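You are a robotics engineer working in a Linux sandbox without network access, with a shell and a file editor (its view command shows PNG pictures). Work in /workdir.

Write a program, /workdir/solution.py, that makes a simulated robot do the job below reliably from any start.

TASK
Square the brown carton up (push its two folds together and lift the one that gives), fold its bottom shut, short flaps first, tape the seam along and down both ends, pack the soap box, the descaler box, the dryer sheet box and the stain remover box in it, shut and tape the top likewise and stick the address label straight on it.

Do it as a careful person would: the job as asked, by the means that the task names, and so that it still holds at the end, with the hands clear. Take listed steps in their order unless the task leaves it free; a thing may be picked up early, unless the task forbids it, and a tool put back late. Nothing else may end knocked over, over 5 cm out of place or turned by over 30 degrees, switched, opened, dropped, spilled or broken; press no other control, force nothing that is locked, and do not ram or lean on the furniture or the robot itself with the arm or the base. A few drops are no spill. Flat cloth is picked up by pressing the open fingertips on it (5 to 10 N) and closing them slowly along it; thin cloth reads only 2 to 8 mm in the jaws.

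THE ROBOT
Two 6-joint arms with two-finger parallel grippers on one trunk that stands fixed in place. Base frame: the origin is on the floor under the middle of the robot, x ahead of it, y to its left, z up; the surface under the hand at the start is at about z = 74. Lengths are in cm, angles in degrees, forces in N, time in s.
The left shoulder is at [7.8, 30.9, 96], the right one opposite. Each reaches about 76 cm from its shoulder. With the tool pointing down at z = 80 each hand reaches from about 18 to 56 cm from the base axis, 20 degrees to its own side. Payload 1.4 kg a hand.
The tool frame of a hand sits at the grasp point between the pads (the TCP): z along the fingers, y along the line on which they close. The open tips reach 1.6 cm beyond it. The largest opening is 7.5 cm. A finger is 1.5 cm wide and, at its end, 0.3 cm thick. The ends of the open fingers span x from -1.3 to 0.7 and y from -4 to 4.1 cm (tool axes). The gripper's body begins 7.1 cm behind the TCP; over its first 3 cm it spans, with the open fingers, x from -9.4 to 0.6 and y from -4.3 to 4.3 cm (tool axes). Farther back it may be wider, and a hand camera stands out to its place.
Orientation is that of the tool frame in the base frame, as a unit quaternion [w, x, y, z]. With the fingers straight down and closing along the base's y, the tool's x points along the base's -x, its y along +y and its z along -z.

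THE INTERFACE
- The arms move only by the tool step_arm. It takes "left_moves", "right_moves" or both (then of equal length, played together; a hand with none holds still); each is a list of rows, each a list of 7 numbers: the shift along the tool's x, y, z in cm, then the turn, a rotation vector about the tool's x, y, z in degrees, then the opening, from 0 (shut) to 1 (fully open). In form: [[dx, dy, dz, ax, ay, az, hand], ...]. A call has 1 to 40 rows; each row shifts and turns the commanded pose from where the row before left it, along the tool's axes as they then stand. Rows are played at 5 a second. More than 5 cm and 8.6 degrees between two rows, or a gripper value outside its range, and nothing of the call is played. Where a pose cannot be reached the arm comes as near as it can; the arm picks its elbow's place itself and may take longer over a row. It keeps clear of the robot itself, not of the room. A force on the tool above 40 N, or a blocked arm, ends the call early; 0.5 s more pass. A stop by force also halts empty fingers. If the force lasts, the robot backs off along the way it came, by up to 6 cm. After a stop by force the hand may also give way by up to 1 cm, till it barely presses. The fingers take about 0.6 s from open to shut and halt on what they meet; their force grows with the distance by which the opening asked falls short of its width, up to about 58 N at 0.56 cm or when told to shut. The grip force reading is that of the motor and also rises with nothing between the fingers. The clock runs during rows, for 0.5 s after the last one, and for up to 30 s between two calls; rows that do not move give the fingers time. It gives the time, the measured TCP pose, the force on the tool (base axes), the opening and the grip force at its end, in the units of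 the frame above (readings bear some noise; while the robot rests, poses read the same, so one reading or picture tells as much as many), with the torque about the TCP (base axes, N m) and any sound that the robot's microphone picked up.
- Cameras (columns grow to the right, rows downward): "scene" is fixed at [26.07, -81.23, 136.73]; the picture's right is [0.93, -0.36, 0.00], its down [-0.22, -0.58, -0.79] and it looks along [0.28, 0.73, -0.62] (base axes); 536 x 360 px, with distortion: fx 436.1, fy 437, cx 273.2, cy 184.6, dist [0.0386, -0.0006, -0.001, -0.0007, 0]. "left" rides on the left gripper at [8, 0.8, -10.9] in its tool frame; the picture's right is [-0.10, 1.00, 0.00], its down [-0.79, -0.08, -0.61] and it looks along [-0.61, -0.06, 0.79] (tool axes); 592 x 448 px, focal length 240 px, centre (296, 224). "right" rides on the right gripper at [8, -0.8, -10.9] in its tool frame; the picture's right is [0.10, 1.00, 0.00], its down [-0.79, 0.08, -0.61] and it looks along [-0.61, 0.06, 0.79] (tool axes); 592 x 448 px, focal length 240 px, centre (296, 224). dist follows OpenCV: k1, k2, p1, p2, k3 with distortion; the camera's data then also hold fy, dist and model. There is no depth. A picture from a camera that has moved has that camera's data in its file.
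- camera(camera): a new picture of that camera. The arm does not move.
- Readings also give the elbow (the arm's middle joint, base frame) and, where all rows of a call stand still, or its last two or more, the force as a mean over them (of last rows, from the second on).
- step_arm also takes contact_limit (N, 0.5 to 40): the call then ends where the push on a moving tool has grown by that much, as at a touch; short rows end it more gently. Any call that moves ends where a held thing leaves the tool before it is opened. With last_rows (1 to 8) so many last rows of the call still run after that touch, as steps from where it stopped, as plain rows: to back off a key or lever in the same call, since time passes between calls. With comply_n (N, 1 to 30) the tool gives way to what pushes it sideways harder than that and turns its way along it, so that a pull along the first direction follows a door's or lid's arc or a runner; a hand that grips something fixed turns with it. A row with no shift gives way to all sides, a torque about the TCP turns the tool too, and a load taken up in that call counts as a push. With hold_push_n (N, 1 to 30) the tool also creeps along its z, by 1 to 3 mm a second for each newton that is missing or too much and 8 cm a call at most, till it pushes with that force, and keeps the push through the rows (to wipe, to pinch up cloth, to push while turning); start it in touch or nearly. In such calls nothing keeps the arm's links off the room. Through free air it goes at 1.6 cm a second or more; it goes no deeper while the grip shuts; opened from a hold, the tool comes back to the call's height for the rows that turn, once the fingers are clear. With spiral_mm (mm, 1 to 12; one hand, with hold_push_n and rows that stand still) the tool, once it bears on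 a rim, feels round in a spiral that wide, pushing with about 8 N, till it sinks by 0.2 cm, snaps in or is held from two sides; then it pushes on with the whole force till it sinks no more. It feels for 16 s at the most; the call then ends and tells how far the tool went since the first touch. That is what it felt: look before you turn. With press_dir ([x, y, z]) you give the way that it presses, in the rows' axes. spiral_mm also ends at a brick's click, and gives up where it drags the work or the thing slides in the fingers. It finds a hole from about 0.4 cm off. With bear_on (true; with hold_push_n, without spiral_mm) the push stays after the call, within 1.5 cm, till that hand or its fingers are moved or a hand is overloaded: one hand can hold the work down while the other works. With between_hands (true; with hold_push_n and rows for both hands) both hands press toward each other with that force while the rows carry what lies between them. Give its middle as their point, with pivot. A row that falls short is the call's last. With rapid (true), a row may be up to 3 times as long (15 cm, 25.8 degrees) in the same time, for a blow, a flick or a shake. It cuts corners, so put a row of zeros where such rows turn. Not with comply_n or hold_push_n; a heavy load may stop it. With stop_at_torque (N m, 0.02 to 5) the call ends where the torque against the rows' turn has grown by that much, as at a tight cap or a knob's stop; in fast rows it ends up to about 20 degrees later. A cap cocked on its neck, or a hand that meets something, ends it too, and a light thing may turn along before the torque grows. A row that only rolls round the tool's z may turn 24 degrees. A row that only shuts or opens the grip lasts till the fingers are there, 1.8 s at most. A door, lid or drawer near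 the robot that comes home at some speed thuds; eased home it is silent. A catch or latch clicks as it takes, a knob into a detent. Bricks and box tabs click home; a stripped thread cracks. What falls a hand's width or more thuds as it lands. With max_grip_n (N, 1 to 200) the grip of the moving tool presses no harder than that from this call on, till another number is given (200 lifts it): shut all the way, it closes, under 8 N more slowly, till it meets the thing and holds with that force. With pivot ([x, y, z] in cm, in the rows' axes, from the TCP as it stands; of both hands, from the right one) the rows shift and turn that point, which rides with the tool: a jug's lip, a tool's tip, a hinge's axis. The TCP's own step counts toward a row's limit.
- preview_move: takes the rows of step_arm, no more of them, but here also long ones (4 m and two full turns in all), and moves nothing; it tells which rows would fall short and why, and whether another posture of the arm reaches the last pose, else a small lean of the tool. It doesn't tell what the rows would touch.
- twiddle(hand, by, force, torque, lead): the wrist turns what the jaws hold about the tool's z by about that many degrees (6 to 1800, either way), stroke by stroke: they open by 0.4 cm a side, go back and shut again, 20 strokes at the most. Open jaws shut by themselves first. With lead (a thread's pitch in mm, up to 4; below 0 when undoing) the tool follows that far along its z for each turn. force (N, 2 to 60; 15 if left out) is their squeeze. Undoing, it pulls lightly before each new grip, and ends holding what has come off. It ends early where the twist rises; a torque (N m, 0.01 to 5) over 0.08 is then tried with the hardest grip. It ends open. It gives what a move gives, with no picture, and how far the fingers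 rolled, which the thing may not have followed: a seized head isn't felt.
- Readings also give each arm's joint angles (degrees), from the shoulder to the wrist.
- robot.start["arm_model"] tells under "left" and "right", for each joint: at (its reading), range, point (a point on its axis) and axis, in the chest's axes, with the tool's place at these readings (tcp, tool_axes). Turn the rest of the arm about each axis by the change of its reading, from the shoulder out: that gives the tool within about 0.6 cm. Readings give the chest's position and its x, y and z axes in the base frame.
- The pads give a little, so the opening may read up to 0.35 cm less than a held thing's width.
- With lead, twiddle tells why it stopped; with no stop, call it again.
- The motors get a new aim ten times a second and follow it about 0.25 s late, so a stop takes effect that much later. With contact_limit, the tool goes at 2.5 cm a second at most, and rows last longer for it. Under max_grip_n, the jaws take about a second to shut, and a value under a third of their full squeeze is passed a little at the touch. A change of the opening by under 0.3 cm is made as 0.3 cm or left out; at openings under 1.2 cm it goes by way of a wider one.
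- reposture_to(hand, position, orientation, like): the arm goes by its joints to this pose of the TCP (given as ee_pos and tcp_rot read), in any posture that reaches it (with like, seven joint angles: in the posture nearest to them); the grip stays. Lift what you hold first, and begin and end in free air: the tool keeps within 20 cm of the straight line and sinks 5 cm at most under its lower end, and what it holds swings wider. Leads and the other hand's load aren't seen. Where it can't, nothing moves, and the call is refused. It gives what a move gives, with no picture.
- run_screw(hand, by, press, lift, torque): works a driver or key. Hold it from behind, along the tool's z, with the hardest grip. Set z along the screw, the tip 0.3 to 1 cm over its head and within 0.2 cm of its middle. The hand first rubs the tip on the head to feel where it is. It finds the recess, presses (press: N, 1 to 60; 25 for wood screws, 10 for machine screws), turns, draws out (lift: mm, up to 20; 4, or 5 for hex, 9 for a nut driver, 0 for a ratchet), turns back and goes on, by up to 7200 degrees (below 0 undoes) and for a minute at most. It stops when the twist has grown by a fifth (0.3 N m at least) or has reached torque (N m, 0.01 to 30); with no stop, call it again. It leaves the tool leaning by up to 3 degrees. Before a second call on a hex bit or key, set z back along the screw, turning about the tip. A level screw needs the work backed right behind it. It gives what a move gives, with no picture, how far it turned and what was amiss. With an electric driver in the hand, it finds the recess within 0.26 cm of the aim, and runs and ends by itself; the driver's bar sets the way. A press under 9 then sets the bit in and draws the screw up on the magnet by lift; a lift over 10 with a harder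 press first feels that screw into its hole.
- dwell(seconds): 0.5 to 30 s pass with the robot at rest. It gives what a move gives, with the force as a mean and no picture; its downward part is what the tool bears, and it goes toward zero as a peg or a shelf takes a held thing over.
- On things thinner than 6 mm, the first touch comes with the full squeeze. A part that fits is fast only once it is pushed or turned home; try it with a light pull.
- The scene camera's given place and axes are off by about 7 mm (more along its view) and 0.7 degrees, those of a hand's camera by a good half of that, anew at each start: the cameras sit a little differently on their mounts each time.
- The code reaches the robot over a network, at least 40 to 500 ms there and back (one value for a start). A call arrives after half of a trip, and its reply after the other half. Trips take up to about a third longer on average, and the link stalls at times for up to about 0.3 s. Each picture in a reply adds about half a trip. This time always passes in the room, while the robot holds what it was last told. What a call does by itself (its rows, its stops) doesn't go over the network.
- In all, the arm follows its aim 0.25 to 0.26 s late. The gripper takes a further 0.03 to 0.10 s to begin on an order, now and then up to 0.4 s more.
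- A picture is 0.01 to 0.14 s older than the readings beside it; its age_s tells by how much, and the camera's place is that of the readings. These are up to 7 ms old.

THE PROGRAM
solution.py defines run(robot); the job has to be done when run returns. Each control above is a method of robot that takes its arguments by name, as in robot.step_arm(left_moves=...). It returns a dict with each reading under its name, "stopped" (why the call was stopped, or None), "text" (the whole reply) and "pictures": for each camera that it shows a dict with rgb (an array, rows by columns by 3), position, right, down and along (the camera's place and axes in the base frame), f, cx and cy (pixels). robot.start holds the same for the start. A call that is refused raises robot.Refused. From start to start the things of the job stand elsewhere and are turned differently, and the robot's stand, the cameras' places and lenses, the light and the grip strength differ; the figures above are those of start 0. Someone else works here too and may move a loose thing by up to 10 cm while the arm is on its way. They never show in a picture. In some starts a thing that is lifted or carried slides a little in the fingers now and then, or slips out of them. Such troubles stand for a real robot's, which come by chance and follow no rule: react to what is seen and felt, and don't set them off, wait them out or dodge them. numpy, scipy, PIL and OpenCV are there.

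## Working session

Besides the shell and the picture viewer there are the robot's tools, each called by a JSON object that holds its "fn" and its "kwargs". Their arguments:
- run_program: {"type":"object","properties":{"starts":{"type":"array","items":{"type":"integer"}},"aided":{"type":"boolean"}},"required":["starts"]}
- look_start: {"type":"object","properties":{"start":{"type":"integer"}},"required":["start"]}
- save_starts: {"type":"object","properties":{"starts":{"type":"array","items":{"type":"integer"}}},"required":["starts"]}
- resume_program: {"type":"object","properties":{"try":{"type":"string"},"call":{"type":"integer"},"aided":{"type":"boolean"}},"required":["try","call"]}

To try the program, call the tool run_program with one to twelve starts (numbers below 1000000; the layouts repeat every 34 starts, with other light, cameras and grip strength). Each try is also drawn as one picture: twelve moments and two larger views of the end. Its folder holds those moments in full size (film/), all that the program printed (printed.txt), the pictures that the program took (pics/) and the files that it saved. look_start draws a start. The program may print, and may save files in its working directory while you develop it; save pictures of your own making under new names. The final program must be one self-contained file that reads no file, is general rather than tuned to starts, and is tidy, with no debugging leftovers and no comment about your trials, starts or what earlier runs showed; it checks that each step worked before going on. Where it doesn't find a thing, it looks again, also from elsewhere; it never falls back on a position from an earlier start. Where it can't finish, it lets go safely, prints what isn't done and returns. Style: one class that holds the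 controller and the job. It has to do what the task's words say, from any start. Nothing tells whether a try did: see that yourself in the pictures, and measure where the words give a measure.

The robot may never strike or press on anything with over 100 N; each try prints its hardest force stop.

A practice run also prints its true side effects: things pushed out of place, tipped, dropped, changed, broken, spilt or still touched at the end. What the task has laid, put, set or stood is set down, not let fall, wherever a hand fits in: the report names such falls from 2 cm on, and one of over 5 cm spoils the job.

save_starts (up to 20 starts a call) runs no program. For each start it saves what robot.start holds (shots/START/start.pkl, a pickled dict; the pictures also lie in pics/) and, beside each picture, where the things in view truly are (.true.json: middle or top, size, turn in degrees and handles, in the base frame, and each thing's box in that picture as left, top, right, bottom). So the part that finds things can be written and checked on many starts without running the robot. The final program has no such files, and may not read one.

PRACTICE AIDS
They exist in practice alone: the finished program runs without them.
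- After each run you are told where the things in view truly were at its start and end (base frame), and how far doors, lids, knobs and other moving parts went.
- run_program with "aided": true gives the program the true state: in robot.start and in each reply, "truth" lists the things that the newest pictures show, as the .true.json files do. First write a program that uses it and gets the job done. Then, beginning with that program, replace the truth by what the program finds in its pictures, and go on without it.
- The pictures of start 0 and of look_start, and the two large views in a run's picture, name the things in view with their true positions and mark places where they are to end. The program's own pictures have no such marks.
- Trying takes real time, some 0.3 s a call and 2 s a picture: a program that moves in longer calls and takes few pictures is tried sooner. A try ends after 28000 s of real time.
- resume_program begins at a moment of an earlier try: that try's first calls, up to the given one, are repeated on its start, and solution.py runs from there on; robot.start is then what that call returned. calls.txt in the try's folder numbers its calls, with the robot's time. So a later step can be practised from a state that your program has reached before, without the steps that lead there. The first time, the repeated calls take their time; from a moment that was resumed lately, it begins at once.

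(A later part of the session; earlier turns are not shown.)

```bash
cd /workdir; cat src/e_job.py | sed -n 1,430p
```

```text
    # ------------------------------------------------------------------ the carton's state

    def choose_spot(self):
        """Where the carton is worked on: in reach of both hands, on the table and clear of the gun."""
        self.spot = (np.clip(self.table_edge + 12, 41, 45), np.clip(self.gun[1] + 19.5, -21, -16))
        self.lying_spot = (np.clip(self.table_edge + 21, 43.5, 46), -16)
        self.folding_spot = (max(self.table_edge + 9.2, 39), max(self.table_edge - 43, -13), FOLD_YAW)

    def set_carton(self, centre=None, axes=None, skew=None, upper=None, lower=None):
        """Note the carton's pose, its skew from square and the flap angles at its two ends."""
        for name, value in (('centre', centre), ('axes', axes), ('skew', skew), ('upper', upper), ('lower', lower)):
            if value is not None:
                setattr(self, name, value)
        high, low = (HALF_HIGH + 0.3 + FLAP * max(0, cos(min(flaps))) for flaps in (self.upper, self.lower))
        half = vec(HALF_LONG + 0.2 + HALF_SHORT * abs(sin(self.skew)), HALF_SHORT * cos(self.skew) + 0.3, (high + low) / 2)
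        self.obstacles['carton'] = (self.centre + self.axes[:, 2] * (high - low) / 2, self.axes, half)

    def at(self, u, v, w):
        """A point of the carton, measured from the middle between the upper short flaps' hinges."""
        return self.centre + self.axes @ vec(u + v * sin(self.skew), v * cos(self.skew), w + SHORT_HINGE)

    def choose(self, hand, options, poses, ignore=(), room=1.5):
        """Of the (cost, option) pairs, the best one whose poses (tip, axes, opening) are in reach and clear."""
        best, best_cost = None, np.inf
        for cost, option in sorted(options, key=lambda pair: pair[0]):
            trouble = 0
            for p, axes, opening in poses(option):
                q, margin = inverse(hand, p - axes @ TIP, axes)
                gap = self.clearance(hand, q, opening, ignore) if margin > 2 else -np.inf
                trouble = max(trouble, 0.015 * max(0, 18 - margin)**2 + 3 * max(0, room - gap)**2)
                if cost + trouble >= best_cost:
                    break
            else:
                best, best_cost = option, cost + trouble
        self.chosen_cost = best_cost
        return best

    def need(self, hand, *choice, **how):
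        option = self.choose(hand, *choice, **how)
        if option is None:
            raise RuntimeError(f'the place is out of the {hand} hand\'s reach')
        return option

    # ------------------------------------------------------------------ squaring up

    def square_up(self):
        for spread in (1.45, 1.0, 1.9, 0.6, 1.45, 2.3):
            if self.open_tube(spread):
                return
            self.find_flat_carton()
        raise RuntimeError('the folds did not give')

    def open_tube(self, spread):
        """Push the folds together, lift the right one and bend the creases past square."""
        frame, left_fold = self.fold_frame()

        def place(x, y, z):
            return left_fold + frame @ vec(x, y, z)

        options = [(0.1 * abs(x) + 0.04 * abs(tilt - 35) + 0.05 * abs(ahead), (x, rot(X, -tilt) @ down(0, ahead)))
                   for x in (0, -1.5, 1.5, -3, 3) for tilt in (35, 28, 42) for ahead in (0, 10, -10)]
        x, left_tool = self.need(LEFT, options, lambda o: [(place(o[0], y, 0.3), frame @ o[1], 0) for y in (0, 1.5)], ('carton', 'table', 'arm'))
        options = [(0.1 * ahead + 0.3 * (25 - tilt), rot(X, tilt) @ down(0, ahead)) for tilt in (25, 20, 15) for ahead in (0, 8, 16, 24, 32)]
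        right_tool = self.need(RIGHT, options, lambda tool: [(place(x / 2, y, z), frame @ tool, 0.2) for y, z in ((-38, 6), (-37, 1), (-24, 16))],
                               ('carton', 'table', 'arm'), 0.5)
        corner = TIP + (spread / 2 + 0.3) * Y
        seam = (spread + 0.6) * right_tool[2, 1]

        def left(y, force):
            return pushing(LEFT, place(x, y, 0.2), frame @ left_tool, frame @ force)

        def right(y, z, force):
            p, axes = pushing(RIGHT, place(x / 2, y, z), frame @ right_tool, frame @ force, point=corner)
            return p + axes @ (TIP - corner), axes

        self.travel(RIGHT, place(x / 2, -37.7, 6), frame @ right_tool, spread / 7.5, corner)
        self.travel(LEFT, place(x, 1.5, 6), frame @ left_tool, 0)
        planned = left_fold
        if not self.see_folds():
            return False
        frame, left_fold = self.fold_frame()
        if norm(left_fold - planned) > 3:
            return False
        self.move([left(1.5, Z), left(1.5, -6 * Z)], [right(-37.7, seam + 1, ZERO), right(-37.7, seam, -6 * Z)], step=1, wait=1)
        self.feel_table(LEFT)
        self.feel_table(RIGHT)
        self.move([left(0, -2 * Y - 5 * Z), left(0, -10 * Y - 4 * Z)],
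                  [right(-35.8, seam, 2 * Y - 4 * Z), right(-35.4, seam, 10 * Y - 3 * Z)], step=0.6, wait=2)
        start, contact = frame.T @ (self.tip(LEFT) - left_fold), frame.T @ (self.tip(RIGHT, corner) - left_fold)

        def arc(angle, force, radius=15):
            p = contact + vec(0, 15 - radius * cos(angle), radius * sin(angle) - 15 * sin(2))
            return p[1], p[2], force * (start - p) * vec(0, 1, 1) / norm(start - p)

        # Each stage: the angles with their forces, and the distance of the tips below which one has slipped.
        for steps, least in (([], 33.3), ([(2, 27)], 32), ([(6, 27), (12, 27)], 31.5), ([(20, 22), (32, 15)], 30.5)):
            if steps:
                self.move([left(start[1], (2 - force) * Y - 4 * Z) for _, force in steps], [right(*arc(*s)) for s in steps], step=1, wait=2)
            self.trace(f'span {norm(self.tip(RIGHT, corner) - self.tip(LEFT)):.1f}')
            if norm(self.tip(RIGHT, corner) - self.tip(LEFT)) < least:
                self.leave_folds()
                return False
        steps = [(45, 8), (60, 4), (75, 2), (90, 1), (105, 1), (118, 1)]
        self.move([left(start[1], -force * Y - 3 * Z) for _, force in steps], [right(*arc(a, f, 14.5)) for a, f in steps], step=1.2, wait=1)
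        aside = self.need(LEFT, [(0.1 * back, place(x - back, 14, 12)) for back in (0, 4, 8, 12, 16)],
                          lambda p: [(p, frame @ left_tool, 0)], ('carton', 'arm'))
        self.move(left=[(place(x, 5, 6), frame @ left_tool), (aside, None)])
        self.move(right=[right(*arc(a, 0, 14)[:2], -3 * Z) for a in (126, 134, 140)], step=1, wait=10)
        self.move(right=[right(*arc(a, 0, 14.8)) for a in range(130, 49, -10)], step=1.5)
        self.set_carton(place(0, -12, HALF_SHORT), skew=12)
        self.move(right=(self.tip(RIGHT) + frame @ vec(0, -4, 2), None))
        self.see_carton(skews=(0, -12, 12, 24))
        return True

    def fold_frame(self):
        """Axes of the flat carton, y towards its left fold, and the middle of that fold."""
        frame = rot(Z, heading(self.axes[:, 0]) - 90)
        return frame, vec(*self.centre[:2], TABLE) + sum(CREASES) * frame[:, 1]

    def leave_folds(self):
        outward = self.axes[:, 0]
        self.move(*[[(self.tip(hand) + side * outward + rise * Z, self.pose(hand)[1]) for rise in (0, 8)]
                    for hand, side in ((LEFT, 1), (RIGHT, -1))], step=1.5)

    def bring_to_work_spot(self):
        """Slide the lying tube, held low between the fingertips, to the free part of the table."""
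        yaw, foot = heading(self.axes[:, 0]), HALF_SHORT * sin(self.skew)
        start, goal = vec(*self.centre[:2], TABLE + 1.6) + self.axes[:, 0] * foot, vec(*self.lying_spot, TABLE + 1.6)
        if norm(goal - start) > 2.5 or abs(yaw - FOLD_YAW) > 5:
            self.carry([(start + (goal - start) * t, yaw + (FOLD_YAW - yaw) * t, 0, 5) for t in (0, 0.33, 0.67, 1)], self.skew)
            self.set_carton(vec(goal[0], goal[1] - foot, self.centre[2]), rot(Z, FOLD_YAW) @ rot(X, -90))
            self.see_carton()

    def stand_up(self):
        """Lift the lying tube by its upper bottom flap and stand it on its other end."""
        frame = rot(Z, heading(self.axes[:, 0]) - 90)
        reach = HALF_HIGH + FLAP
        pivot = vec(*self.centre[:2], TABLE) + frame @ vec(reach, -1, 0)
        edge = vec(-2 * reach, 0, 2 * HALF_SHORT * cos(self.skew) - 0.2)

        def tool(pitch):
            return frame @ rot(Y, pitch - 90) @ down(90, 33)

        def scoop(pitch):
            opening = 1 - pitch / 50
            return (pivot + frame @ (rot(Y, pitch) @ edge + rot(Y, 45) @ vec(3.7, 0, 3.75 * opening)), tool(45), opening)

        first = scoop(0)[0] - 1.2 * Z
        self.travel(RIGHT, first + vec(-8, -1.5, 3.5), tool(45), 1)
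        self.move(right=[(first + vec(-5.5, -1, 2.5), None), (first, None)], step=1.5)
        self.move(right=[scoop(pitch) for pitch in range(5, 46, 5)], step=2, wait=1)
        self.grip(RIGHT, 0)
        if not 0.15 < self.gap(RIGHT) < 0.6:
            raise RuntimeError('the flap was missed')
        held = scoop(45)[0]
        self.set_carton(vec(self.folding_spot[0], -13, TABLE + reach), rot(Z, FOLD_YAW))
        end = self.at(CREASES[1] * sin(self.skew) - 1, -7.5, 4)
        self.move(right=[(held + vec(-3, 0, 2), tool(53)), (end + vec(-2, 0, 3.5), tool(75)),
                         (end + 1.2 * Z, self.axes @ rot(X, -4) @ down(0, 33))], step=1.5, turn=4, wait=1)
        self.move(right=(end, None), step=1, wait=1)
        self.leave_far_flap()
        self.see_carton()

    # ------------------------------------------------------------------ folding

    def fold(self, hand, hinge, inward, tool, end, hold, force=2.5, ease=9.5):
        """Push a flap over with the fingertips, following it round, while the other hand holds the carton.

        tool(angle) gives the hand's axes and its place along the hinge, hold(angle) the other hand's
        place, axes and moment. Easing off now and then lets a flap that rubs square the tube.
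        """
        other, along, radius, pad = OTHER[hand], np.cross(Z, inward), 5.9, 0.5
        angle = eased = stalls = radial_fix = side_fix = 0
        hold_fix = ZERO

        def ray(a):
            return inward * sin(a) + Z * cos(a)

        def aim(a, push):
            p = hinge + ray(a) * radius - ray(a + 90) * pad + along * side
            goal, r = pushing(hand, p, axes, push, max_lag=9)
            return p, (goal + ray(a) * radial_fix + along * side_fix, r, 0)

        while angle < end - 4:
            target = min(end, angle + (10 if angle < 30 else 18))
            axes, side = tool(target)
            push = force * ray((angle + target) / 2 + 90)
            p, goal = aim(target, push)
            held, held_axes, moment = hold(target)
            reaction = -push * vec(1, 1, 0)
            p_other, r_other = pushing(other, held, held_axes, reaction - 2 * Z * (angle > 30), np.cross(p - held, reaction) + moment)
            ways = {hand: goal, other: (p_other + hold_fix, r_other, 0)}
            if not self.move(**ways, step=1.2, turn=5, wait=1):
                force -= 3
            drift = (self.tip(other) - held) * vec(1, 1, 0)
            hold_fix = hold_fix - 0.6 * drift
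            d = self.tip(hand) - hinge - drift
            found_radius = np.sqrt(max(1, (d @ inward)**2 + d[2]**2 - pad**2))
            found = heading((d[2], d @ inward)) + heading((found_radius, pad))
            force = np.clip(force + 2 * np.radians(target - found) * radius, 0, 12)
            radial_fix = np.clip(radial_fix + 0.6 * (radius - found_radius), -1.5, 1.5)
            side_fix += 0.5 * (side - d @ along)
            self.trace(f'fold t{target:.0f} a{found:.0f} r{found_radius:.1f} f{force:.1f}')
            stalls = stalls + 1 if found < angle + 3 else 0
            angle = max(found, 0)
            if stalls >= 6 or found_radius < 3.6:
                return False
            if force > ease and angle > max(30, eased + 8):
                eased, force = angle, force - 2
                self.move(**{**ways, hand: aim(angle, 2 * inward)[1]}, step=2, wait=2)
        return True

    def far_flap_grip(self, angle, u=7.3):
        """Where the left hand pinches the far flap, near its left end."""
        flap = self.axes @ rot(X, -angle)
        return self.at(0, -7.5, 0.35) + flap @ vec(u, -0.15, 4), flap @ down(180, 75)

    def far_flap_angle(self):
        normal = self.axes.T @ self.pose(LEFT)[1][:, 1]
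        return wrap(-heading(normal[1:]), 180)

    def pinch_far_flap(self):
        """Take the far flap with the right hand and bring the carton to where its flaps are folded."""
        for attempt in range(3):
            p, axes = self.at(-5, -7.5, 3.3), self.axes @ down(0, 33)
            self.travel(RIGHT, p - 7 * axes[:, 2], self.axes @ rot(X, -18) @ down(0, 33), 0.7)
            self.move(right=(p, axes), step=1.5, wait=1)
            self.grip(RIGHT, 0, max_grip_n=200)
            if 0.15 < self.gap(RIGHT) < 0.6:
                break
            self.leave_far_flap()
            self.see_carton()
        else:
            raise RuntimeError('the far flap was missed')
        x, y, yaw = self.folding_spot
        self.set_carton(vec(x, y, self.centre[2]) + rot(Z, yaw) @ X * CREASES[1] * sin(self.skew), rot(Z, yaw))
        # The open tube hangs just clear of the table, so that it is free to square itself.
        p = self.at(-5, -7.5, 3.3 + 0.3 * (self.lower != SHUT))
        axes, aim = self.axes @ down(0, 33), p
        for attempt in range(3):
            self.move(right=(aim, axes), step=1, turn=3, wait=1)
            error = (p - self.tip(RIGHT)) * vec(1, 1, 0)
            if norm(error) < 0.4:
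                break
            aim = aim + error
        self.move(right=(p - 0.3 * self.axes[:, 1], axes), step=1, wait=1)
        self.see_carton([LEFT])

    def leave_far_flap(self):
        self.grip(RIGHT, 0.6)
        self.move(right=(self.tip(RIGHT) - 7 * self.pose(RIGHT)[1][:, 2], self.axes @ rot(X, -18) @ down(0, 33)))

    def crease_left_flap(self):
        """Pinch the left flap and roll it inwards, which also squares the open tube."""
        skew, hinge = self.skew, self.at(CREASES[0], 0, 0)

        def grip(angle, back=0, tilt=None):
            flap = self.axes @ rot(Z, -skew * max(0, 1 - angle / 25)) @ rot(Y, -angle)
            axes = flap @ down(-90, tilt or outward)
            return hinge + flap @ vec(0.15, 6.5 - (tilt or outward) / 4, 4.7) - back * axes[:, 2], axes

        outward = self.need(RIGHT, [(0.5 * (tilt - 28), tilt) for tilt in (28, 32, 36, 42)],
                            lambda tilt: [(*grip(self.upper[0], 5, tilt), 0.6)], ('carton', 'arm'))
        self.travel(RIGHT, *grip(self.upper[0], 5), 0.6)
        self.move(right=grip(self.upper[0]), step=1.5, wait=1)
        self.grip(RIGHT, 0, max_grip_n=200)
        if 0.15 < self.gap(RIGHT) < 0.6:
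            self.move(right=[pushing(RIGHT, *grip(angle), -2.5 * Z, -self.axes[:, 1] * min(2 * angle, 35))
                             for angle in np.linspace(self.upper[0], 53, 6)[1:]], step=1, turn=3, wait=4)
            self.move(right=grip(26))
            self.set_carton(skew=np.clip(skew, -4, 4), upper=(24, 0, 0, 0))
        self.grip(RIGHT, 0.4)
        self.move(right=grip(self.upper[0], 5.5))
        self.see_carton()

    def fold_left_flap(self):
        """Push the left flap over close to the far wall, which the right hand holds."""
        lever, skew = 1.9, self.skew
        held, g = (*self.aim(RIGHT)[:2], ZERO), self.axes

        def tool(a):
            return g @ down(200, np.interp(a, (25, 70), (52, 33))), np.interp(a, (58, 90), (7.5 - lever, 3.2))

        self.travel(LEFT, self.at(17, lever - 6, 7), tool(0)[0], 0)
        self.move(left=pushing(LEFT, self.at(11.3, lever - 7.5, 5.9), tool(0)[0], -g[:, 0]), step=1.2, wait=1)
        self.set_carton(self.centre + g @ vec(-sin(skew), 1 - cos(skew), 0) * CREASES[1], skew=0)
        if self.fold(LEFT, self.at(HALF_LONG, 0, 0), -g[:, 0], tool, 125, lambda a: held):
            self.move(left=[(self.at(7, 1, 3), tool(0)[0]), (self.at(15, 0, 7), None)], right=held[:2])
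            self.set_carton(upper=(69, 0, 0, 0))
            return True
        self.move(left=[(self.tip(LEFT) + 3 * g[:, 0] + Z, tool(0)[0]), (self.at(17, -3, 7), None)], right=held[:2])
        self.leave_far_flap()
        self.see_carton(skews=(0, -12, 12, 24))
        return False

    def fold_flaps(self):
        """Fold the short flaps, then crease the long ones over them."""
        for attempt in range(3):
            if self.lower != SHUT or attempt:
                self.crease_left_flap()
            self.pinch_far_flap()
            held = self.tip(RIGHT)
            if self.fold_left_flap():
                break
        else:
            raise RuntimeError('the left flap stuck')
        g, at = self.axes, self.at
        u, v = g[:, 0], g[:, 1]
        self.move(left=[(*self.far_flap_grip(0, 15), 0.6), self.far_flap_grip(0)], wait=1)
        self.move(left=(None, None, 0), right=(None, None, 0.5), wait=3, max_grip_n=200)
        if not 0.15 < self.gap(LEFT) < 0.6:
            raise RuntimeError('the far flap was missed')

        def right_tool(a):
            return (g @ down(np.interp(a, (40, 80), (-30, -8)), np.interp(a, (25, 70), (50, 36))),
                    np.interp(a, (40, 90), (-3, 0.6)))

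        self.move(right=[(held + 2.5 * Z - u, g @ down(-15, 30)), (held + 5.5 * Z - 3 * u, g @ down(-35, 35)),
                         (at(-14, -4, 8.5), g @ down(-35, 50), 0), (at(-11.8, -3, 5.9), None)])
        if not self.fold(RIGHT, at(-HALF_LONG, 0, 0), u, right_tool, 112, lambda a: (*self.far_flap_grip(0), ZERO)):
            raise RuntimeError('the right flap stuck')

        def roll(angle, moment):
            return pushing(LEFT, *self.far_flap_grip(angle), -4 * Z, -u * moment)

        def press(along, height, force=0):
            return pushing(RIGHT, at(along, 0.6, height), g @ down(-8, 36), -force * Z)

        def near_tool(a):
            return g @ down(-75, np.interp(a, (30, 80), (50, 35))), 0

        def giving_way(a):
            angle = np.interp(a, (35, 65), (64, 42))
            return (*self.far_flap_grip(angle), -u * (angle - 35))

        # The far flap, tipped a little, keeps one short flap down while the other is pressed.
        end = -1
        for attempt in range(5):
            self.move(left=roll(47 if attempt else 20, 42), step=1, turn=4, wait=1)
            self.trace(f'tipped {self.far_flap_angle():.0f}')
            if self.far_flap_angle() > 36 and self.gap(LEFT) < 0.6:
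                break
            if attempt:
                self.move(left=roll(22, 42), step=1, turn=4)
            self.move(right=[press(5.2 * end, 3.5), press(-5.2 * end, 3.5), press(-5.2 * end, -0.5, 6)], step=2, wait=1)
            end = -end
        else:
            raise RuntimeError('the far flap stuck')
        self.move(right=[press(5.2 * end, 3), (at(0, 2, 9), g @ down(-30, 40))], step=2)
        self.move(left=roll(64, 42), right=[(at(1, 10, 10), near_tool(0)[0]), (at(2, 9, 6.7), None)], turn=4)
        if not self.fold(RIGHT, at(2, 7.5, 0.35), -v, near_tool, 88, giving_way, force=4, ease=20):
            raise RuntimeError('the near flap stuck')
        self.move(left=self.far_flap_grip(36), right=[(at(2, 2, 2), near_tool(90)[0]), (at(0, 5, 6), None), (at(-3, 8, 9), None)])
        self.set_carton(upper=(86, 86, 36, 44))

    def turn_for_taping(self):
        """Turn the carton by its far flap, so that each hand has its own side of the seam."""
        self.travel(RIGHT, vec(self.spot[0] - 6, self.spot[1] - 20, 99), down(20, 35), 1)
        start, yaw = self.centre, heading(self.axes[:, 0])
        goal = vec(self.spot[0] + 1, self.spot[1], start[2])
        way = []
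        for t in (0.25, 0.5, 0.75, 1):
            self.set_carton(start + (goal - start) * t, rot(Z, yaw + (TAPE_YAW - yaw) * t))
            way.append(self.far_flap_grip(36))
        self.move(left=way, step=1.5, turn=4, wait=2)
        self.grip(LEFT, 0.4)
        self.move(left=[self.far_flap_grip(36, 14), (self.at(18, -6, 8), None)])
        self.see_carton()

    # ------------------------------------------------------------------ taping

    def set_gun(self, x, y, yaw):
        """Note where the gun's roll lies and the heading from its handle to its head."""
        self.gun = vec(x, y, yaw)
        for name, (middle, half) in GUN_PARTS.items():
            self.obstacles[name] = (*self.on_gun(middle), half)

    def on_gun(self, point, axes=np.eye(3), pose=None):
        """A point and axes of the lying gun, in the base frame."""
        x, y, yaw = self.gun if pose is None else pose
        return vec(x, y, TABLE + GUN_HEIGHT) + rot(Z, yaw) @ (point - ROLL), rot(Z, yaw) @ axes

    def grasp_gun(self, grip):
        for look in range(3):
            p, axes = self.on_gun(*grip)
            self.travel(RIGHT, p - 10 * axes[:, 2], axes, 1)
            self.see_gun()
            p, axes = self.on_gun(*grip)
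            if norm(p - 10 * axes[:, 2] - self.tip(RIGHT)) < 3:
                break
        self.move(right=[(p - 6 * axes[:, 2], axes), (p, None)], step=1.5, wait=1)
        self.grip(RIGHT, 0)
        if not 1.7 < self.gap(RIGHT) < 2.7:
            raise RuntimeError('the tape gun was missed')

    def release_gun(self):
        self.grip(RIGHT, 1)
        self.move(right=(self.tip(RIGHT) - 10 * self.aim(RIGHT)[1][:, 2], None))

    def slide_gun(self, goal):
        """Slide the gun, lying on the table, to this pose."""
        def poses(grip):
            return [(*self.on_gun(*grip, pose), 1) for pose in (self.gun, goal)]

        grip = self.choose(RIGHT, [(0.3 * (4 - x) + 0.08 * abs(tilt - 35), (vec(x, 0, -2 + 0.02 * (tilt - 35)), down(0, tilt)))
                                   for x in (4, 2, 0, -2) for tilt in (35, 25, 45, 55)], poses, ignore=(*GUN_PARTS, 'table', 'arm'))
        if grip is None:
            raise RuntimeError('the tape gun is out of reach')
        self.grasp_gun(grip)
        way = []
        for pose in np.linspace(self.gun, goal, 4):
            self.set_gun(*pose)
            p, axes = self.on_gun(*grip)
            way.append(pushing(RIGHT, p + 0.2 * Z, axes, 3 * Z, rot(Z, pose[2]) @ Y * -2.5 * (GUN_MASS_CENTRE[0] - grip[0][0])))
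        self.move(right=way + [self.on_gun(*grip)], step=1, turn=4, wait=1)
        self.release_gun()

    def gun_rest(self):
        """The nearest pose in which the gun can be taken from the head's side, as it is held for taping."""
        roll, options = self.on_gun(ROLL)[0], []
        for shift in (vec(x, y, 0) for x in (0, -3, -6, -9, -12) for y in (0, -3, 3, 6, 9)):
            if roll[0] + shift[0] > self.table_edge + 9 and box_distance(roll + shift, self.obstacles['carton']) > 8.5:
                options += [(0.15 * norm(shift) + 0.04 * turn + 2 * bool(turn or shift.any()), self.gun + shift + turn * Z)
                            for turn in range(0, 61, 6)]

        def poses(pose):
            p, axes = self.on_gun(*GUN_GRIP, pose)
            return [(p, axes, 1), (p + 12 * Z, axes, 1)]
```

```bash
cd /workdir; sed -n 430,840p src/e_job.py
```

```text
        pose = self.choose(RIGHT, options, poses, ignore=(*GUN_PARTS, 'table', 'arm'))
        return self.gun if pose is None else pose

    def gun_aim(self, roller, gun_axes, force=ZERO, borne=1):
        """Aim for the roller of the held gun; the hand bears this share of its weight."""
        axes = gun_axes @ self.held_gun.T
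        weight = Z * GUN_WEIGHT * borne
        return pushing(RIGHT, roller, axes, force + weight, np.cross(gun_axes @ (GUN_MASS_CENTRE - ROLLER), weight), self.roller)

    def take_gun(self):
        rest = self.gun_rest()
        if norm(rest - self.gun) > 1:
            self.slide_gun(rest)
        self.grasp_gun(GUN_GRIP)
        self.held_gun = GUN_GRIP[1].T
        self.roller = self.held_gun @ (ROLLER - GUN_GRIP[0]) + TIP
        resting, frame = self.on_gun(ROLLER)
        self.move(right=[self.gun_aim(resting + Z * z, frame) for z in (2, 12)], point=self.roller, step=2)
        for name in GUN_PARTS:
            del self.obstacles[name]
        self.load[RIGHT] = np.column_stack([(GUN_BALLS[:, :3] - ROLLER) @ self.held_gun.T + self.roller, GUN_BALLS[:, 3]])

    def put_gun_down(self):
        resting, frame = self.on_gun(ROLLER)
        self.travel(RIGHT, *self.gun_aim(resting + 12 * Z, frame), point=self.roller, speed=0.7)
        self.move(right=self.gun_aim(resting + 2 * Z, frame), point=self.roller, step=2)
        self.move(right=[self.gun_aim(resting + 0.5 * Z, frame), self.gun_aim(resting, frame, borne=0)], point=self.roller, step=0.5, wait=2)
        self.load[RIGHT] = np.zeros((0, 4))
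        self.set_gun(*self.gun)
        self.release_gun()

    def roll(self, *way):
        """Lead the roller through (u, w, lean, push along u, push down), making good what the tape holds back."""
        for u, w, lean, along, onto in way:
            goal, push = self.at(u, 0, LID + w), self.axes[:, 0] * along - Z * onto
            free = np.eye(3) - np.outer(push, push) / max(push @ push, 1e-9)
            self.drag = free @ self.drag
            for attempt in range(3):
                aim = self.gun_aim(goal + self.drag, working_gun(heading(self.axes[:, 0]), lean), push)
                self.move(right=aim, point=self.roller, step=0.8, wait=1)
                error = free @ (goal - self.tip(RIGHT, self.roller))
                self.drag = np.clip(self.drag + 0.7 * error, -3, 3)
                if norm(error) < 0.6:
                    break

    def tape_seam(self):
        """Roll tape up the right end, along the seam and down the left end."""
        self.take_gun()
        wall, self.drag = HALF_LONG + 1.45, ZERO
        self.travel(RIGHT, *self.gun_aim(self.at(-wall - 5, 0, -4), working_gun(heading(self.axes[:, 0]), 10)),
                    point=self.roller, speed=0.7)
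        across = self.axes @ down(180, 42)
        self.travel(LEFT, self.at(8, 0, 10), across, 1)
        self.move(left=[(self.at(6, 0, 6.6), None), (self.at(6, 0, 3.6), None),
                        (*pushing(LEFT, self.at(6, 0, 0.9), across, -15 * Z - 3 * self.axes[:, 0], max_lag=11), 0.4)], step=1, wait=2)
        self.set_carton(upper=SHUT)
        self.see_seam()
        self.roll((-wall - 1, -4.5, 10, 0, 0), (-wall, -4.5, 10, 5.5, 0), (-wall, -3, 14, 5.5, 0), (-wall, -1.5, 18, 5.5, 0), (-wall, -1, 20, 1, 0),
                  (-wall, 2.2, 25, 0, 0), (-9.8, 2.2, 25, 0, 0), (-9.8, 1.3, 25, 0, 4), (-7.5, 1.3, 25, 0, 6), (-5, 1.3, 25, 0, 6))
        self.move(left=[(self.at(6, 0, 1.2), across), (self.at(9, 0, 2.4), None), (self.at(17, -2, 3.5), None, 0)], step=2)
        beside = self.axes @ down(132, 60, -60)
        self.travel(LEFT, self.at(7, -5.6, 4), beside)
        self.move(left=[(self.at(7, -5.6, 1.5), None), pushing(LEFT, self.at(7, -5.6, 0.8), beside, -12 * Z, max_lag=11)], step=1, wait=1)
        self.roll((-1, 1.3, 36, 0, 6), (3, 1.3, 44, 0, 6), (7, 1.3, 48, 0, 6), (10, 1.3, 48, 0, 5),
                  (wall + 0.7, 1, 48, 0, 0), (wall + 0.7, -1.2, 48, 0, 0),
                  (wall, -1.2, 48, -5.5, 0), (wall, -2.5, 48, -5.5, 0), (wall, -3.8, 48, -5.5, 0), (wall, -5, 48, -5.5, 0))
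        self.drag = ZERO
        self.roll((wall, -5, 48, -1, 0), (wall + 2, -5, 48, 0, 0), (wall + 10, -4, 42, 0, 0), (wall + 7, 2, 40, 0, 0), (wall - 2, 5, 35, 0, 0))
        self.move(left=[(self.at(7, -5.6, 2.6), beside), (self.at(12, -10, 6), None)])
        self.put_gun_down()

    # ------------------------------------------------------------------ turning over

    def carry(self, way, overhang=0):
        """Take the carton between the fingertips, by its short walls, and lead it through the states
        (middle between the tips, yaw, turn of the hands about that line, squeeze, push down)."""
        sides, tools, fix = {LEFT: 1, RIGHT: -1}, {}, {LEFT: ZERO, RIGHT: ZERO}

        def place(hand, middle, yaw, out=0):
            return middle + rot(Z, yaw) @ X * sides[hand] * (HALF_LONG + 0.7 + out) + Z * max(0, 1.5 * (out - 1.5))

        def hold(hand, tool, middle, yaw, turn, squeeze=0, weight=0, out=0):
            p, axes = place(hand, middle, yaw, out), rot(Z, yaw) @ rot(X, turn) @ tool
            if squeeze:
                p, axes = pushing(hand, p, axes, -rot(Z, yaw) @ X * sides[hand] * squeeze - Z * weight / 2, max_lag=12)
            return p + fix[hand] * bool(squeeze), axes, 0

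        def go(*states, wait=0):
            self.move(**{hand: [hold(hand, tools[hand], *state) for state in states] for hand in sides}, step=1, turn=4, wait=wait)
            middle, yaw = states[-1][:2]
            for hand in sides:
                error = place(hand, middle, yaw) - self.tip(hand)
                fix[hand] = np.clip(fix[hand] + 0.5 * rot(Z, yaw) @ (error @ rot(Z, yaw) * vec(0, 1, 1)), -2, 2)

        first, last = (*way[0][:3], 0, 0), (*way[-1][:3], 0, 0)
        for hand, side in sides.items():
            options = [(0.05 * abs(lean - 42) + 0.03 * abs(ahead) + 0.02 * abs(roll),
                        rot(Y, side * (lean - 0.7 * side * overhang)) @ rot(X, -ahead) @ down(-90, 0, roll))
                       for lean in (42, 34, 50, 58) for ahead in (0, 15, -15, 30, 45, 60) for roll in (0, -25, 25, -50, 50)]
            tests = [(*first, 4), (*last, 4)] + way[::-1]
            tools[hand] = self.choose(hand, options, lambda tool: (hold(hand, tool, *state) for state in tests),
                                      ignore=('carton', 'arm'), room=min(2.5, way[0][0][2] - TABLE - 0.3))
            if tools[hand] is None:
                raise RuntimeError(f'the {hand} hand cannot reach the side of the carton')
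        for hand in sides:
            self.travel(hand, *hold(hand, tools[hand], *first, 4))
        go((*first, 1.5), first, (*first[:3], 2), wait=1)
        for state in way:
            go(state, wait=1)
        go(last, (*last, 1.5), (*last, 4))

    def shift(self, place, yaw, height):
        """Set the carton down at another place and heading, holding it at this height."""
        start, end, start_yaw = vec(*self.centre[:2], TABLE + height), vec(*place, TABLE + height), heading(self.axes[:, 0])
        way = [(start + (end - start) * t + Z * lift, start_yaw + (yaw - start_yaw) * t, 0, 6)
               for t, lift in ((0, 0), (0.05, 0.7), (0.5, 0.7), (1, 0.7), (1, 0))]
        self.carry(way)
        self.set_carton(vec(*place, self.centre[2]), rot(Z, yaw - start_yaw) @ self.axes)
        self.see_carton()

    def quarter_turn(self, arm):
        """Turn the carton away from the robot, held at its centre of mass, which lies at arm from its far edge."""
        yaw, landed = heading(self.axes[:, 0]), rot(Y, 90) @ arm
        start = self.centre + 1.1 * self.axes[:, 2]
        start[2] = TABLE + arm[2]
        edge = vec(self.spot[0] + 2 - landed[0], self.spot[1], TABLE)
        way = [(start, yaw, -54, 4), (start, yaw, -54, 7)]
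        for angle in (0, 20, 40, 60, 75, 90):
            ray = rot(Y, angle) @ arm
            middle = edge + vec(max(ray[0], (rot(Y, 60) @ arm)[0]), 0, ray[2] + 1.2 * (angle < 70))
            way.append((middle, FOLD_YAW, min(1.2 * angle, 72) - 54, 7, 2 * (angle > 70)))
        self.carry(way)
        return middle

    def turn_over(self):
        """Turn the carton twice by a quarter, so that its open end is up."""
        high, wide = 11.5, HALF_SHORT + 0.2
        self.shift((self.spot[0] - 2, self.spot[1]), FOLD_YAW, high)
        middle = self.quarter_turn(vec(-wide, 0, high))
        self.set_carton(middle + 1.1 * X, rot(Z, FOLD_YAW) @ rot(X, -90), upper=OPEN, lower=SHUT)
        self.see_carton()
        middle = self.quarter_turn(vec(high - 2 * HALF_HIGH - FLAP - 0.2, 0, wide))
        self.set_carton(middle - 1.1 * Z, rot(Z, FOLD_YAW))
        self.see_carton()

    # ------------------------------------------------------------------ the boxes

    def set_box(self, name, place, yaw, size=None):
        if size is not None:
            self.sizes[name] = size
        self.obstacles[name] = (vec(*place[:2], TABLE + self.sizes[name][2] / 2), rot(Z, yaw), self.sizes[name] / 2)

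    def box_grips(self, packing):
        """Ways to take a box: (cost, (tip's place along the box, tilt, its heading, misalignment, lean across))."""
        if packing:
            return [(0, (-2.3, -23, turn, 0, 0)) for turn in (0, 180)]
        return [(0.03 * abs(tilt - 10) + 0.3 * abs(along) + 0.004 * skew**2 + 0.008 * lean**2, (along, tilt, turn, skew, lean))
                for along in (0.5, -1.5, 2) for tilt in (10, 25, 40, 53) for turn in (0, 180)
                for skew in (0, 15, -15, 30, -30) for lean in (0, 12, -12, 24, -24)]

    def box_poses(self, name, centre, frame, grip):
        """Tip poses above and at a box, and the box's pose in the hand once the jaws have aligned it."""
        along, tilt, turn, skew, lean = grip
        _, width, height = self.sizes[name]
        held = frame @ rot(Z, turn + skew) @ rot(X, lean)
        axes = held @ down(0, tilt)
        rise = max(1.6, height - 2, 0.6 + 0.03 * tilt) + 0.02 * abs(lean)
        tip = centre + frame @ rot(Z, turn) @ X * along + Z * (rise - height / 2)
        opening = min(1, (width + 2.2 + 0.06 * (abs(skew) + abs(lean))) / 7.5)
        back = Z * 7 if tilt < 30 else Z * 5 - 4 * axes[:, 2]
        return [(tip + back, axes, opening), (tip, axes, opening)], (axes.T @ (centre - tip) * vec(1, 0, 1), axes.T @ held)

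    def plan_grasp(self, hand, name, packing=False, pose=None):
        centre, frame = pose or self.obstacles[name][:2]
        return self.choose(hand, self.box_grips(packing), lambda grip: self.box_poses(name, centre, frame, grip)[0][::-1],
                           ignore=(name, 'arm'), room=0.6)

    def take_box(self, hand, name, packing=False):
        """Grasp and lift a box. Returns its pose in the hand, or None if that did not work."""
        for look in range(3):
            grip = self.plan_grasp(hand, name, packing)
            if grip is None:
                return None
            planned = self.obstacles[name][0]
            p, axes, opening = self.box_poses(name, *self.obstacles[name][:2], grip)[0][0]
            self.travel(hand, *self.need(hand, [(1, (p, axes, opening)), (0, (p + 3 * Z, axes, opening))], lambda pose: [pose], (name, 'arm')))
            self.see_box(hand, name)
            if norm(self.obstacles[name][0] - planned) < 2 and norm(self.tip(hand) - p) < 5:
                break
        grip = self.plan_grasp(hand, name, packing) or grip
        (above, at), (offset, turn) = self.box_poses(name, *self.obstacles[name][:2], grip)
        self.move(**{hand: [above, at]}, step=1.5, wait=1)
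        self.grip(hand, 0, max_grip_n=BOX_GRIP)
        self.move(**{hand: [(at[0] + 3 * Z, None), (above[0], None)]}, step=2)
        if abs(self.gap(hand) - self.sizes[name][1]) > 0.7:
            if self.reading[hand + '_gripper_force'] > 4 and self.gap(hand) > 1:
                self.move(**{hand: (at[0], None)}, step=2)
            self.grip(hand, 1)
            self.move(**{hand: above[:2]}, step=2)
            return None
        del self.obstacles[name]
        self.load[hand] = np.array([[*(TIP + offset + turn[:, 0] * side * 2), 3.2] for side in (-1, 1)])
        return offset, turn

    def drop_pose(self, held, centre, frame, opening=0):
        axes = frame @ held[1].T
        return centre - axes @ held[0], axes, opening

    def let_go(self, hand, name, spare):
        self.load[hand] = np.zeros((0, 4))
        self.move(**{hand: (None, None, (self.sizes[name][1] + spare) / 7.5)}, wait=3)

    def move_box(self, hand, name, places):
        """Take a box to the best of the (cost, (x, y, yaw)) places that is free."""
        held = self.take_box(hand, name)
        if held is None:
            return False
        height, opening = TABLE + self.sizes[name][2] / 2 + 0.3, min(1, (self.sizes[name][1] + 2) / 7.5)

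        def poses(place):
            return [self.drop_pose(held, vec(*place[:2], height + rise), rot(Z, place[2]), opening) for rise in (0, 7)]

        place = self.choose(hand, [(cost, (x, y, yaw + turn)) for cost, (x, y, yaw) in places for turn in (0, 180)],
                            poses, ignore=('table', 'arm'), room=1)
        if place is None:
            raise RuntimeError(f'there is no free place for the {name}')
        at, above = poses(place)
        self.travel(hand, *above[:2])
        self.move(**{hand: at[:2]}, step=1.5, wait=1)
        self.let_go(hand, name, 2)
        self.set_box(name, place, place[2])
        self.move(**{hand: (above[0] + 2 * Z, None)}, step=2)
        return True

    def outline_of(self, name, pose=None):
        """Points round a box's foot."""
        centre, axes = pose or self.obstacles[name][:2]
        return centre + (FOOT * self.sizes[name] / 2) @ axes.T

    def needed_space(self):
        """Blocks of the space in which the carton is squared up, moved and turned."""
        yaw, u = heading(self.axes[:, 0]), self.axes[:, 0]
        start, goal = vec(*self.centre[:2], TABLE) + 7.5 * u, vec(*self.spot, TABLE)
        space = [(start + 13 * u, rot(Z, yaw), vec(4.5, 5, 9))] + [(goal, rot(Z, a), vec(12.5, 10, 9)) for a in (FOLD_YAW, TAPE_YAW)]
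        space.append((vec(*self.folding_spot[:2], TABLE), rot(Z, FOLD_YAW), vec(14.5, 10, 9)))
        for t in np.linspace(0, 1, 5):
            middle, frame = start + (vec(*self.lying_spot, TABLE) - start) * t, rot(Z, yaw + (FOLD_YAW - yaw) * t)
            space += [(middle, frame, vec(11.5, 13.4, 9)), (middle + 13 * frame[:, 0], frame, vec(4.5, 4.5, 9))]
        return space

    def free_places(self, name, xs, ys, yaws, keep_off=()):
        """(cost, place) for the places on the bare table that leave room round the box."""
        places, others = [], [box for other, box in self.obstacles.items() if other != name]
        for place in ((x, y, yaw) for x in xs for y in ys for yaw in yaws if x > self.table_edge + 5):
            foot = self.outline_of(name, (vec(*place[:2], TABLE + 0.5), rot(Z, place[2])))
            room = box_distance(foot, *others).min()
            if room > 1.5 and foot[:, 0].min() > self.table_edge + 1 and (not keep_off or box_distance(foot, *keep_off).min() > 1):
                places.append((0.6 * max(0, 4 - room)**2 + 0.3 * max(0, self.table_edge + 9 - place[0]), place))
        return places

    def grasp_cost(self, hand, name, packing=False, pose=None):
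        self.plan_grasp(hand, name, packing, pose)
        return self.chosen_cost

    def clear_space(self):
        """Set aside the boxes that are in the way, or that the standing carton would put out of reach."""
        space, flat = self.needed_space(), self.obstacles['carton']
        standing = (vec(*self.spot, TABLE + 9), np.eye(3), vec(8, 11, 9))
        for attempt in range(16):
            self.obstacles['carton'] = standing
            waiting = [name for name in BOXES if box_distance(self.outline_of(name), *space).min() < 0
                       or (self.obstacles[name][0][1] < 0 and min(self.grasp_cost(hand, name) for hand in OTHER) > 6)]
            self.obstacles['carton'] = flat
            if not waiting:
                return
            cost, hand, name = min((self.grasp_cost(hand, name) + 4 * (hand == RIGHT), hand, name) for hand in OTHER for name in waiting)
            here = self.obstacles[name][0]
            places = self.free_places(name, range(26, 58, 3), range(-2, 40, 3), range(-60, 61, 30), space)
            self.fetch(hand, name, lambda: self.move_box(hand, name, [(cost + 0.03 * norm(place[:2] - here[:2]), place) for cost, place in places]))
        raise RuntimeError('the boxes could not be set aside')

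    def fetch(self, hand, name, action):
        """Do something with a box; if it has left the fingers on the way, find it again."""
        self.park(OTHER[hand])
        try:
            action()
        except RuntimeError:
            if len(self.load[hand]) == 0 or self.gap(hand) > 3:
                raise
            self.load[hand] = np.zeros((0, 4))
            self.grip(hand, 1)
            self.find_box(name)

    def handover_places(self, name):
        """Places beside the carton from which the right hand can take a box for packing."""
        places = []
        for cost, place in self.free_places(name, range(26, 53, 3), range(-6, 10, 3), (-30, -45, -15, 0, 15)):
            pose = (vec(*place[:2], TABLE + self.sizes[name][2] / 2), rot(Z, place[2]))
            if self.grasp_cost(RIGHT, name, True, pose) < 2.5:
                places.append((cost + self.chosen_cost + 0.05 * abs(place[1]), place))
        return places

    def put_in(self, name, end, side):
        """Lower a box into one quarter of the carton, the hand leaning towards the carton's middle."""
        held = self.take_box(RIGHT, name, packing=True)
        if held is None:
            return
        _, width, height = self.sizes[name]
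        along = self.axes @ rot(Z, 90 + 90 * end)

        def pose(u, v, rise, lean):
            frame = along @ rot(X, -lean * side * end)
            corner = self.centre + self.axes @ vec(u * end, v * side, 0)
            corner[2] = TABLE + FLOOR + rise
            return self.drop_pose(held, corner + frame @ vec(0, -side * end * width / 2, height / 2), frame)[:2]

        edge, lean = (0.2, 2) if side > 0 else (1.4, 20)
        way = [pose(3.2, -width / 2, 18.5, -14 * side), pose(3.2, 0.8 * (side > 0) - width / 2, 8, -3 * side), pose(5.1, edge, 5, lean), pose(5.1, edge, 0.4, lean)]
        self.travel(RIGHT, *way[0])
        self.move(right=way[1:], step=1.2, turn=5, wait=1)
        self.let_go(RIGHT, name, 0.9)
        self.move(right=way[-2::-1], step=1.5, turn=5)
        self.see_carton()

    def pack(self):
        slots = dict(zip(BOXES, [(1, -1), (1, 1), (-1, -1), (-1, 1)]))
        for attempt in range(30):
            waiting = [name for name in BOXES if name in self.obstacles]
            if not waiting:
                return
            ready = [name for name in waiting if self.obstacles[name][0][1] < 12 and self.grasp_cost(RIGHT, name, True) < 4]
            if ready:
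                self.fetch(RIGHT, ready[0], lambda: self.put_in(ready[0], *slots[ready[0]]))
                continue
            cost, hand, name = min((self.grasp_cost(hand, name) + 4 * (hand == RIGHT) + 0.5 * waiting.index(name), hand, name)
                                   for hand in OTHER for name in waiting)
            self.fetch(hand, name, lambda: self.move_box(hand, name, self.handover_places(name)))
        raise RuntimeError('not all boxes could be packed')

    def park(self, hand):
        p, axes = PARKED[hand]
        if norm(self.tip(hand) - p) > 3:
            self.travel(hand, p, axes, 1)

    # ------------------------------------------------------------------ the label

    def set_label(self, x, y, yaw):
        self.label = (vec(x, y, TABLE + LABEL_HEIGHT), yaw)
        self.obstacles['feeder'] = (self.label[0] + rot(Z, yaw) @ FEEDER[0], rot(Z, yaw), FEEDER[1])

    def take_label(self):
        """Pinch the end of the label that stands out of the feeder and peel it off."""
        goal, laid = self.at(LABEL[0] / 2 - 1.6, LABEL_SIDE, LID + 1), self.axes @ rot(Z, 180)
        options = [(0.1 * abs(pitch - 25) + 0.05 * abs(swing), rot(Y, pitch) @ rot(Z, swing) @ down(0, 90, roll))
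                   for pitch in (25, 32, 40, 50) for swing in (0, 20, -20, 40, -40) for roll in (90, -90)]

        def on_label(x, z=0):
            return self.label[0] + rot(Z, self.label[1]) @ vec(x + 1.6 - LABEL[0] / 2, 0, z)

        def poses(tool):
            axes = rot(Z, self.label[1]) @ tool
            return [(on_label(0) - 4 * axes[:, 2], axes, 0.45), (on_label(0), axes, 0.45), (goal, laid @ tool, 0)]

        self.label_tool = self.need(LEFT, options, poses, ignore=('feeder', 'carton', 'arm'))
        for look in range(3):
            before = poses(self.label_tool)[0]
            self.travel(LEFT, *before)
            self.see_label()
            if norm(poses(self.label_tool)[0][0] - self.tip(LEFT)) < 2:
                break
        self.move(left=poses(self.label_tool)[:2], step=1, wait=1)
        self.grip(LEFT, 0, max_grip_n=200)
        self.move(left=[(on_label(x, z), None) for x, z in ((-1, 1), (-4, 3), (-9, 10))], step=1)
        self.load[LEFT] = np.array([[*(TIP + self.label_tool.T @ vec(*p)), 3.8] for p in ((3, 0, -1.5), (6, 0, -4.5))])

    def stick_label(self):
        """Let the label's free end down on the lid, lay the rest and press it on all over."""
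        axes, free = self.axes @ rot(Z, 180) @ self.label_tool, LABEL[0] - 1.6

        def held(rise, back=0):
            return self.at(np.sqrt(free**2 - min(rise, 7)**2) - LABEL[0] / 2 + back, LABEL_SIDE, LID + rise), axes

        options = [(0.02 * abs(tilt - 30) + 0.01 * abs(yaw + 30), self.axes @ down(yaw, tilt))
                   for tilt in (15, 30, 45) for yaw in range(-120, 1, 30)]
        tool = self.choose(RIGHT, options, lambda axes: [(self.at(u, LABEL_SIDE, w), axes, 0) for u, w in ((-13, 6), (5, 1))],
                           ignore=('carton', 'arm'))

        def dab(u, v, opening):
            above = (self.at(u, LABEL_SIDE + v, LID + 1.3), tool, opening)
            return [above, (*pushing(RIGHT, self.at(u, LABEL_SIDE + v, LID + 0.1), tool, -7 * Z), opening)] + [(None, None)] * 2 + [above]

        self.travel(RIGHT, self.at(-13, LABEL_SIDE, 6), tool, 0)
        self.travel(LEFT, *held(11))
        self.load[LEFT] = np.zeros((0, 4))
        self.move(left=[held(rise) for rise in (7, 5.5, 4, 2.5, 1.5)], step=0.8, wait=1)
        self.move(right=[(self.at(-5, LABEL_SIDE, 4), None)] + dab(-4.8, 0, 0) + dab(-3.2, 0, 0) + dab(-1.6, 0, 0)[:-1], step=1)
        self.move(left=(*held(1.6), 0.2), wait=2)
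        self.move(left=[held(1.6, 3), held(3, 8)], step=1)
        self.move(left=held(8, 14))
        self.move(right=dab(-1.6, 0, 0)[-1:] + [p for u in np.arange(0, 5, 1.6) for p in dab(u, 0, 0)], step=1.2)
        self.move(right=(self.at(-12, LABEL_SIDE, 10), None))

    def return_gun(self):
        if abs(self.gun_home[2] - self.gun[2]) > 8 or norm((self.gun_home - self.gun)[:2]) > 2:
            self.slide_gun(self.gun_home)
```

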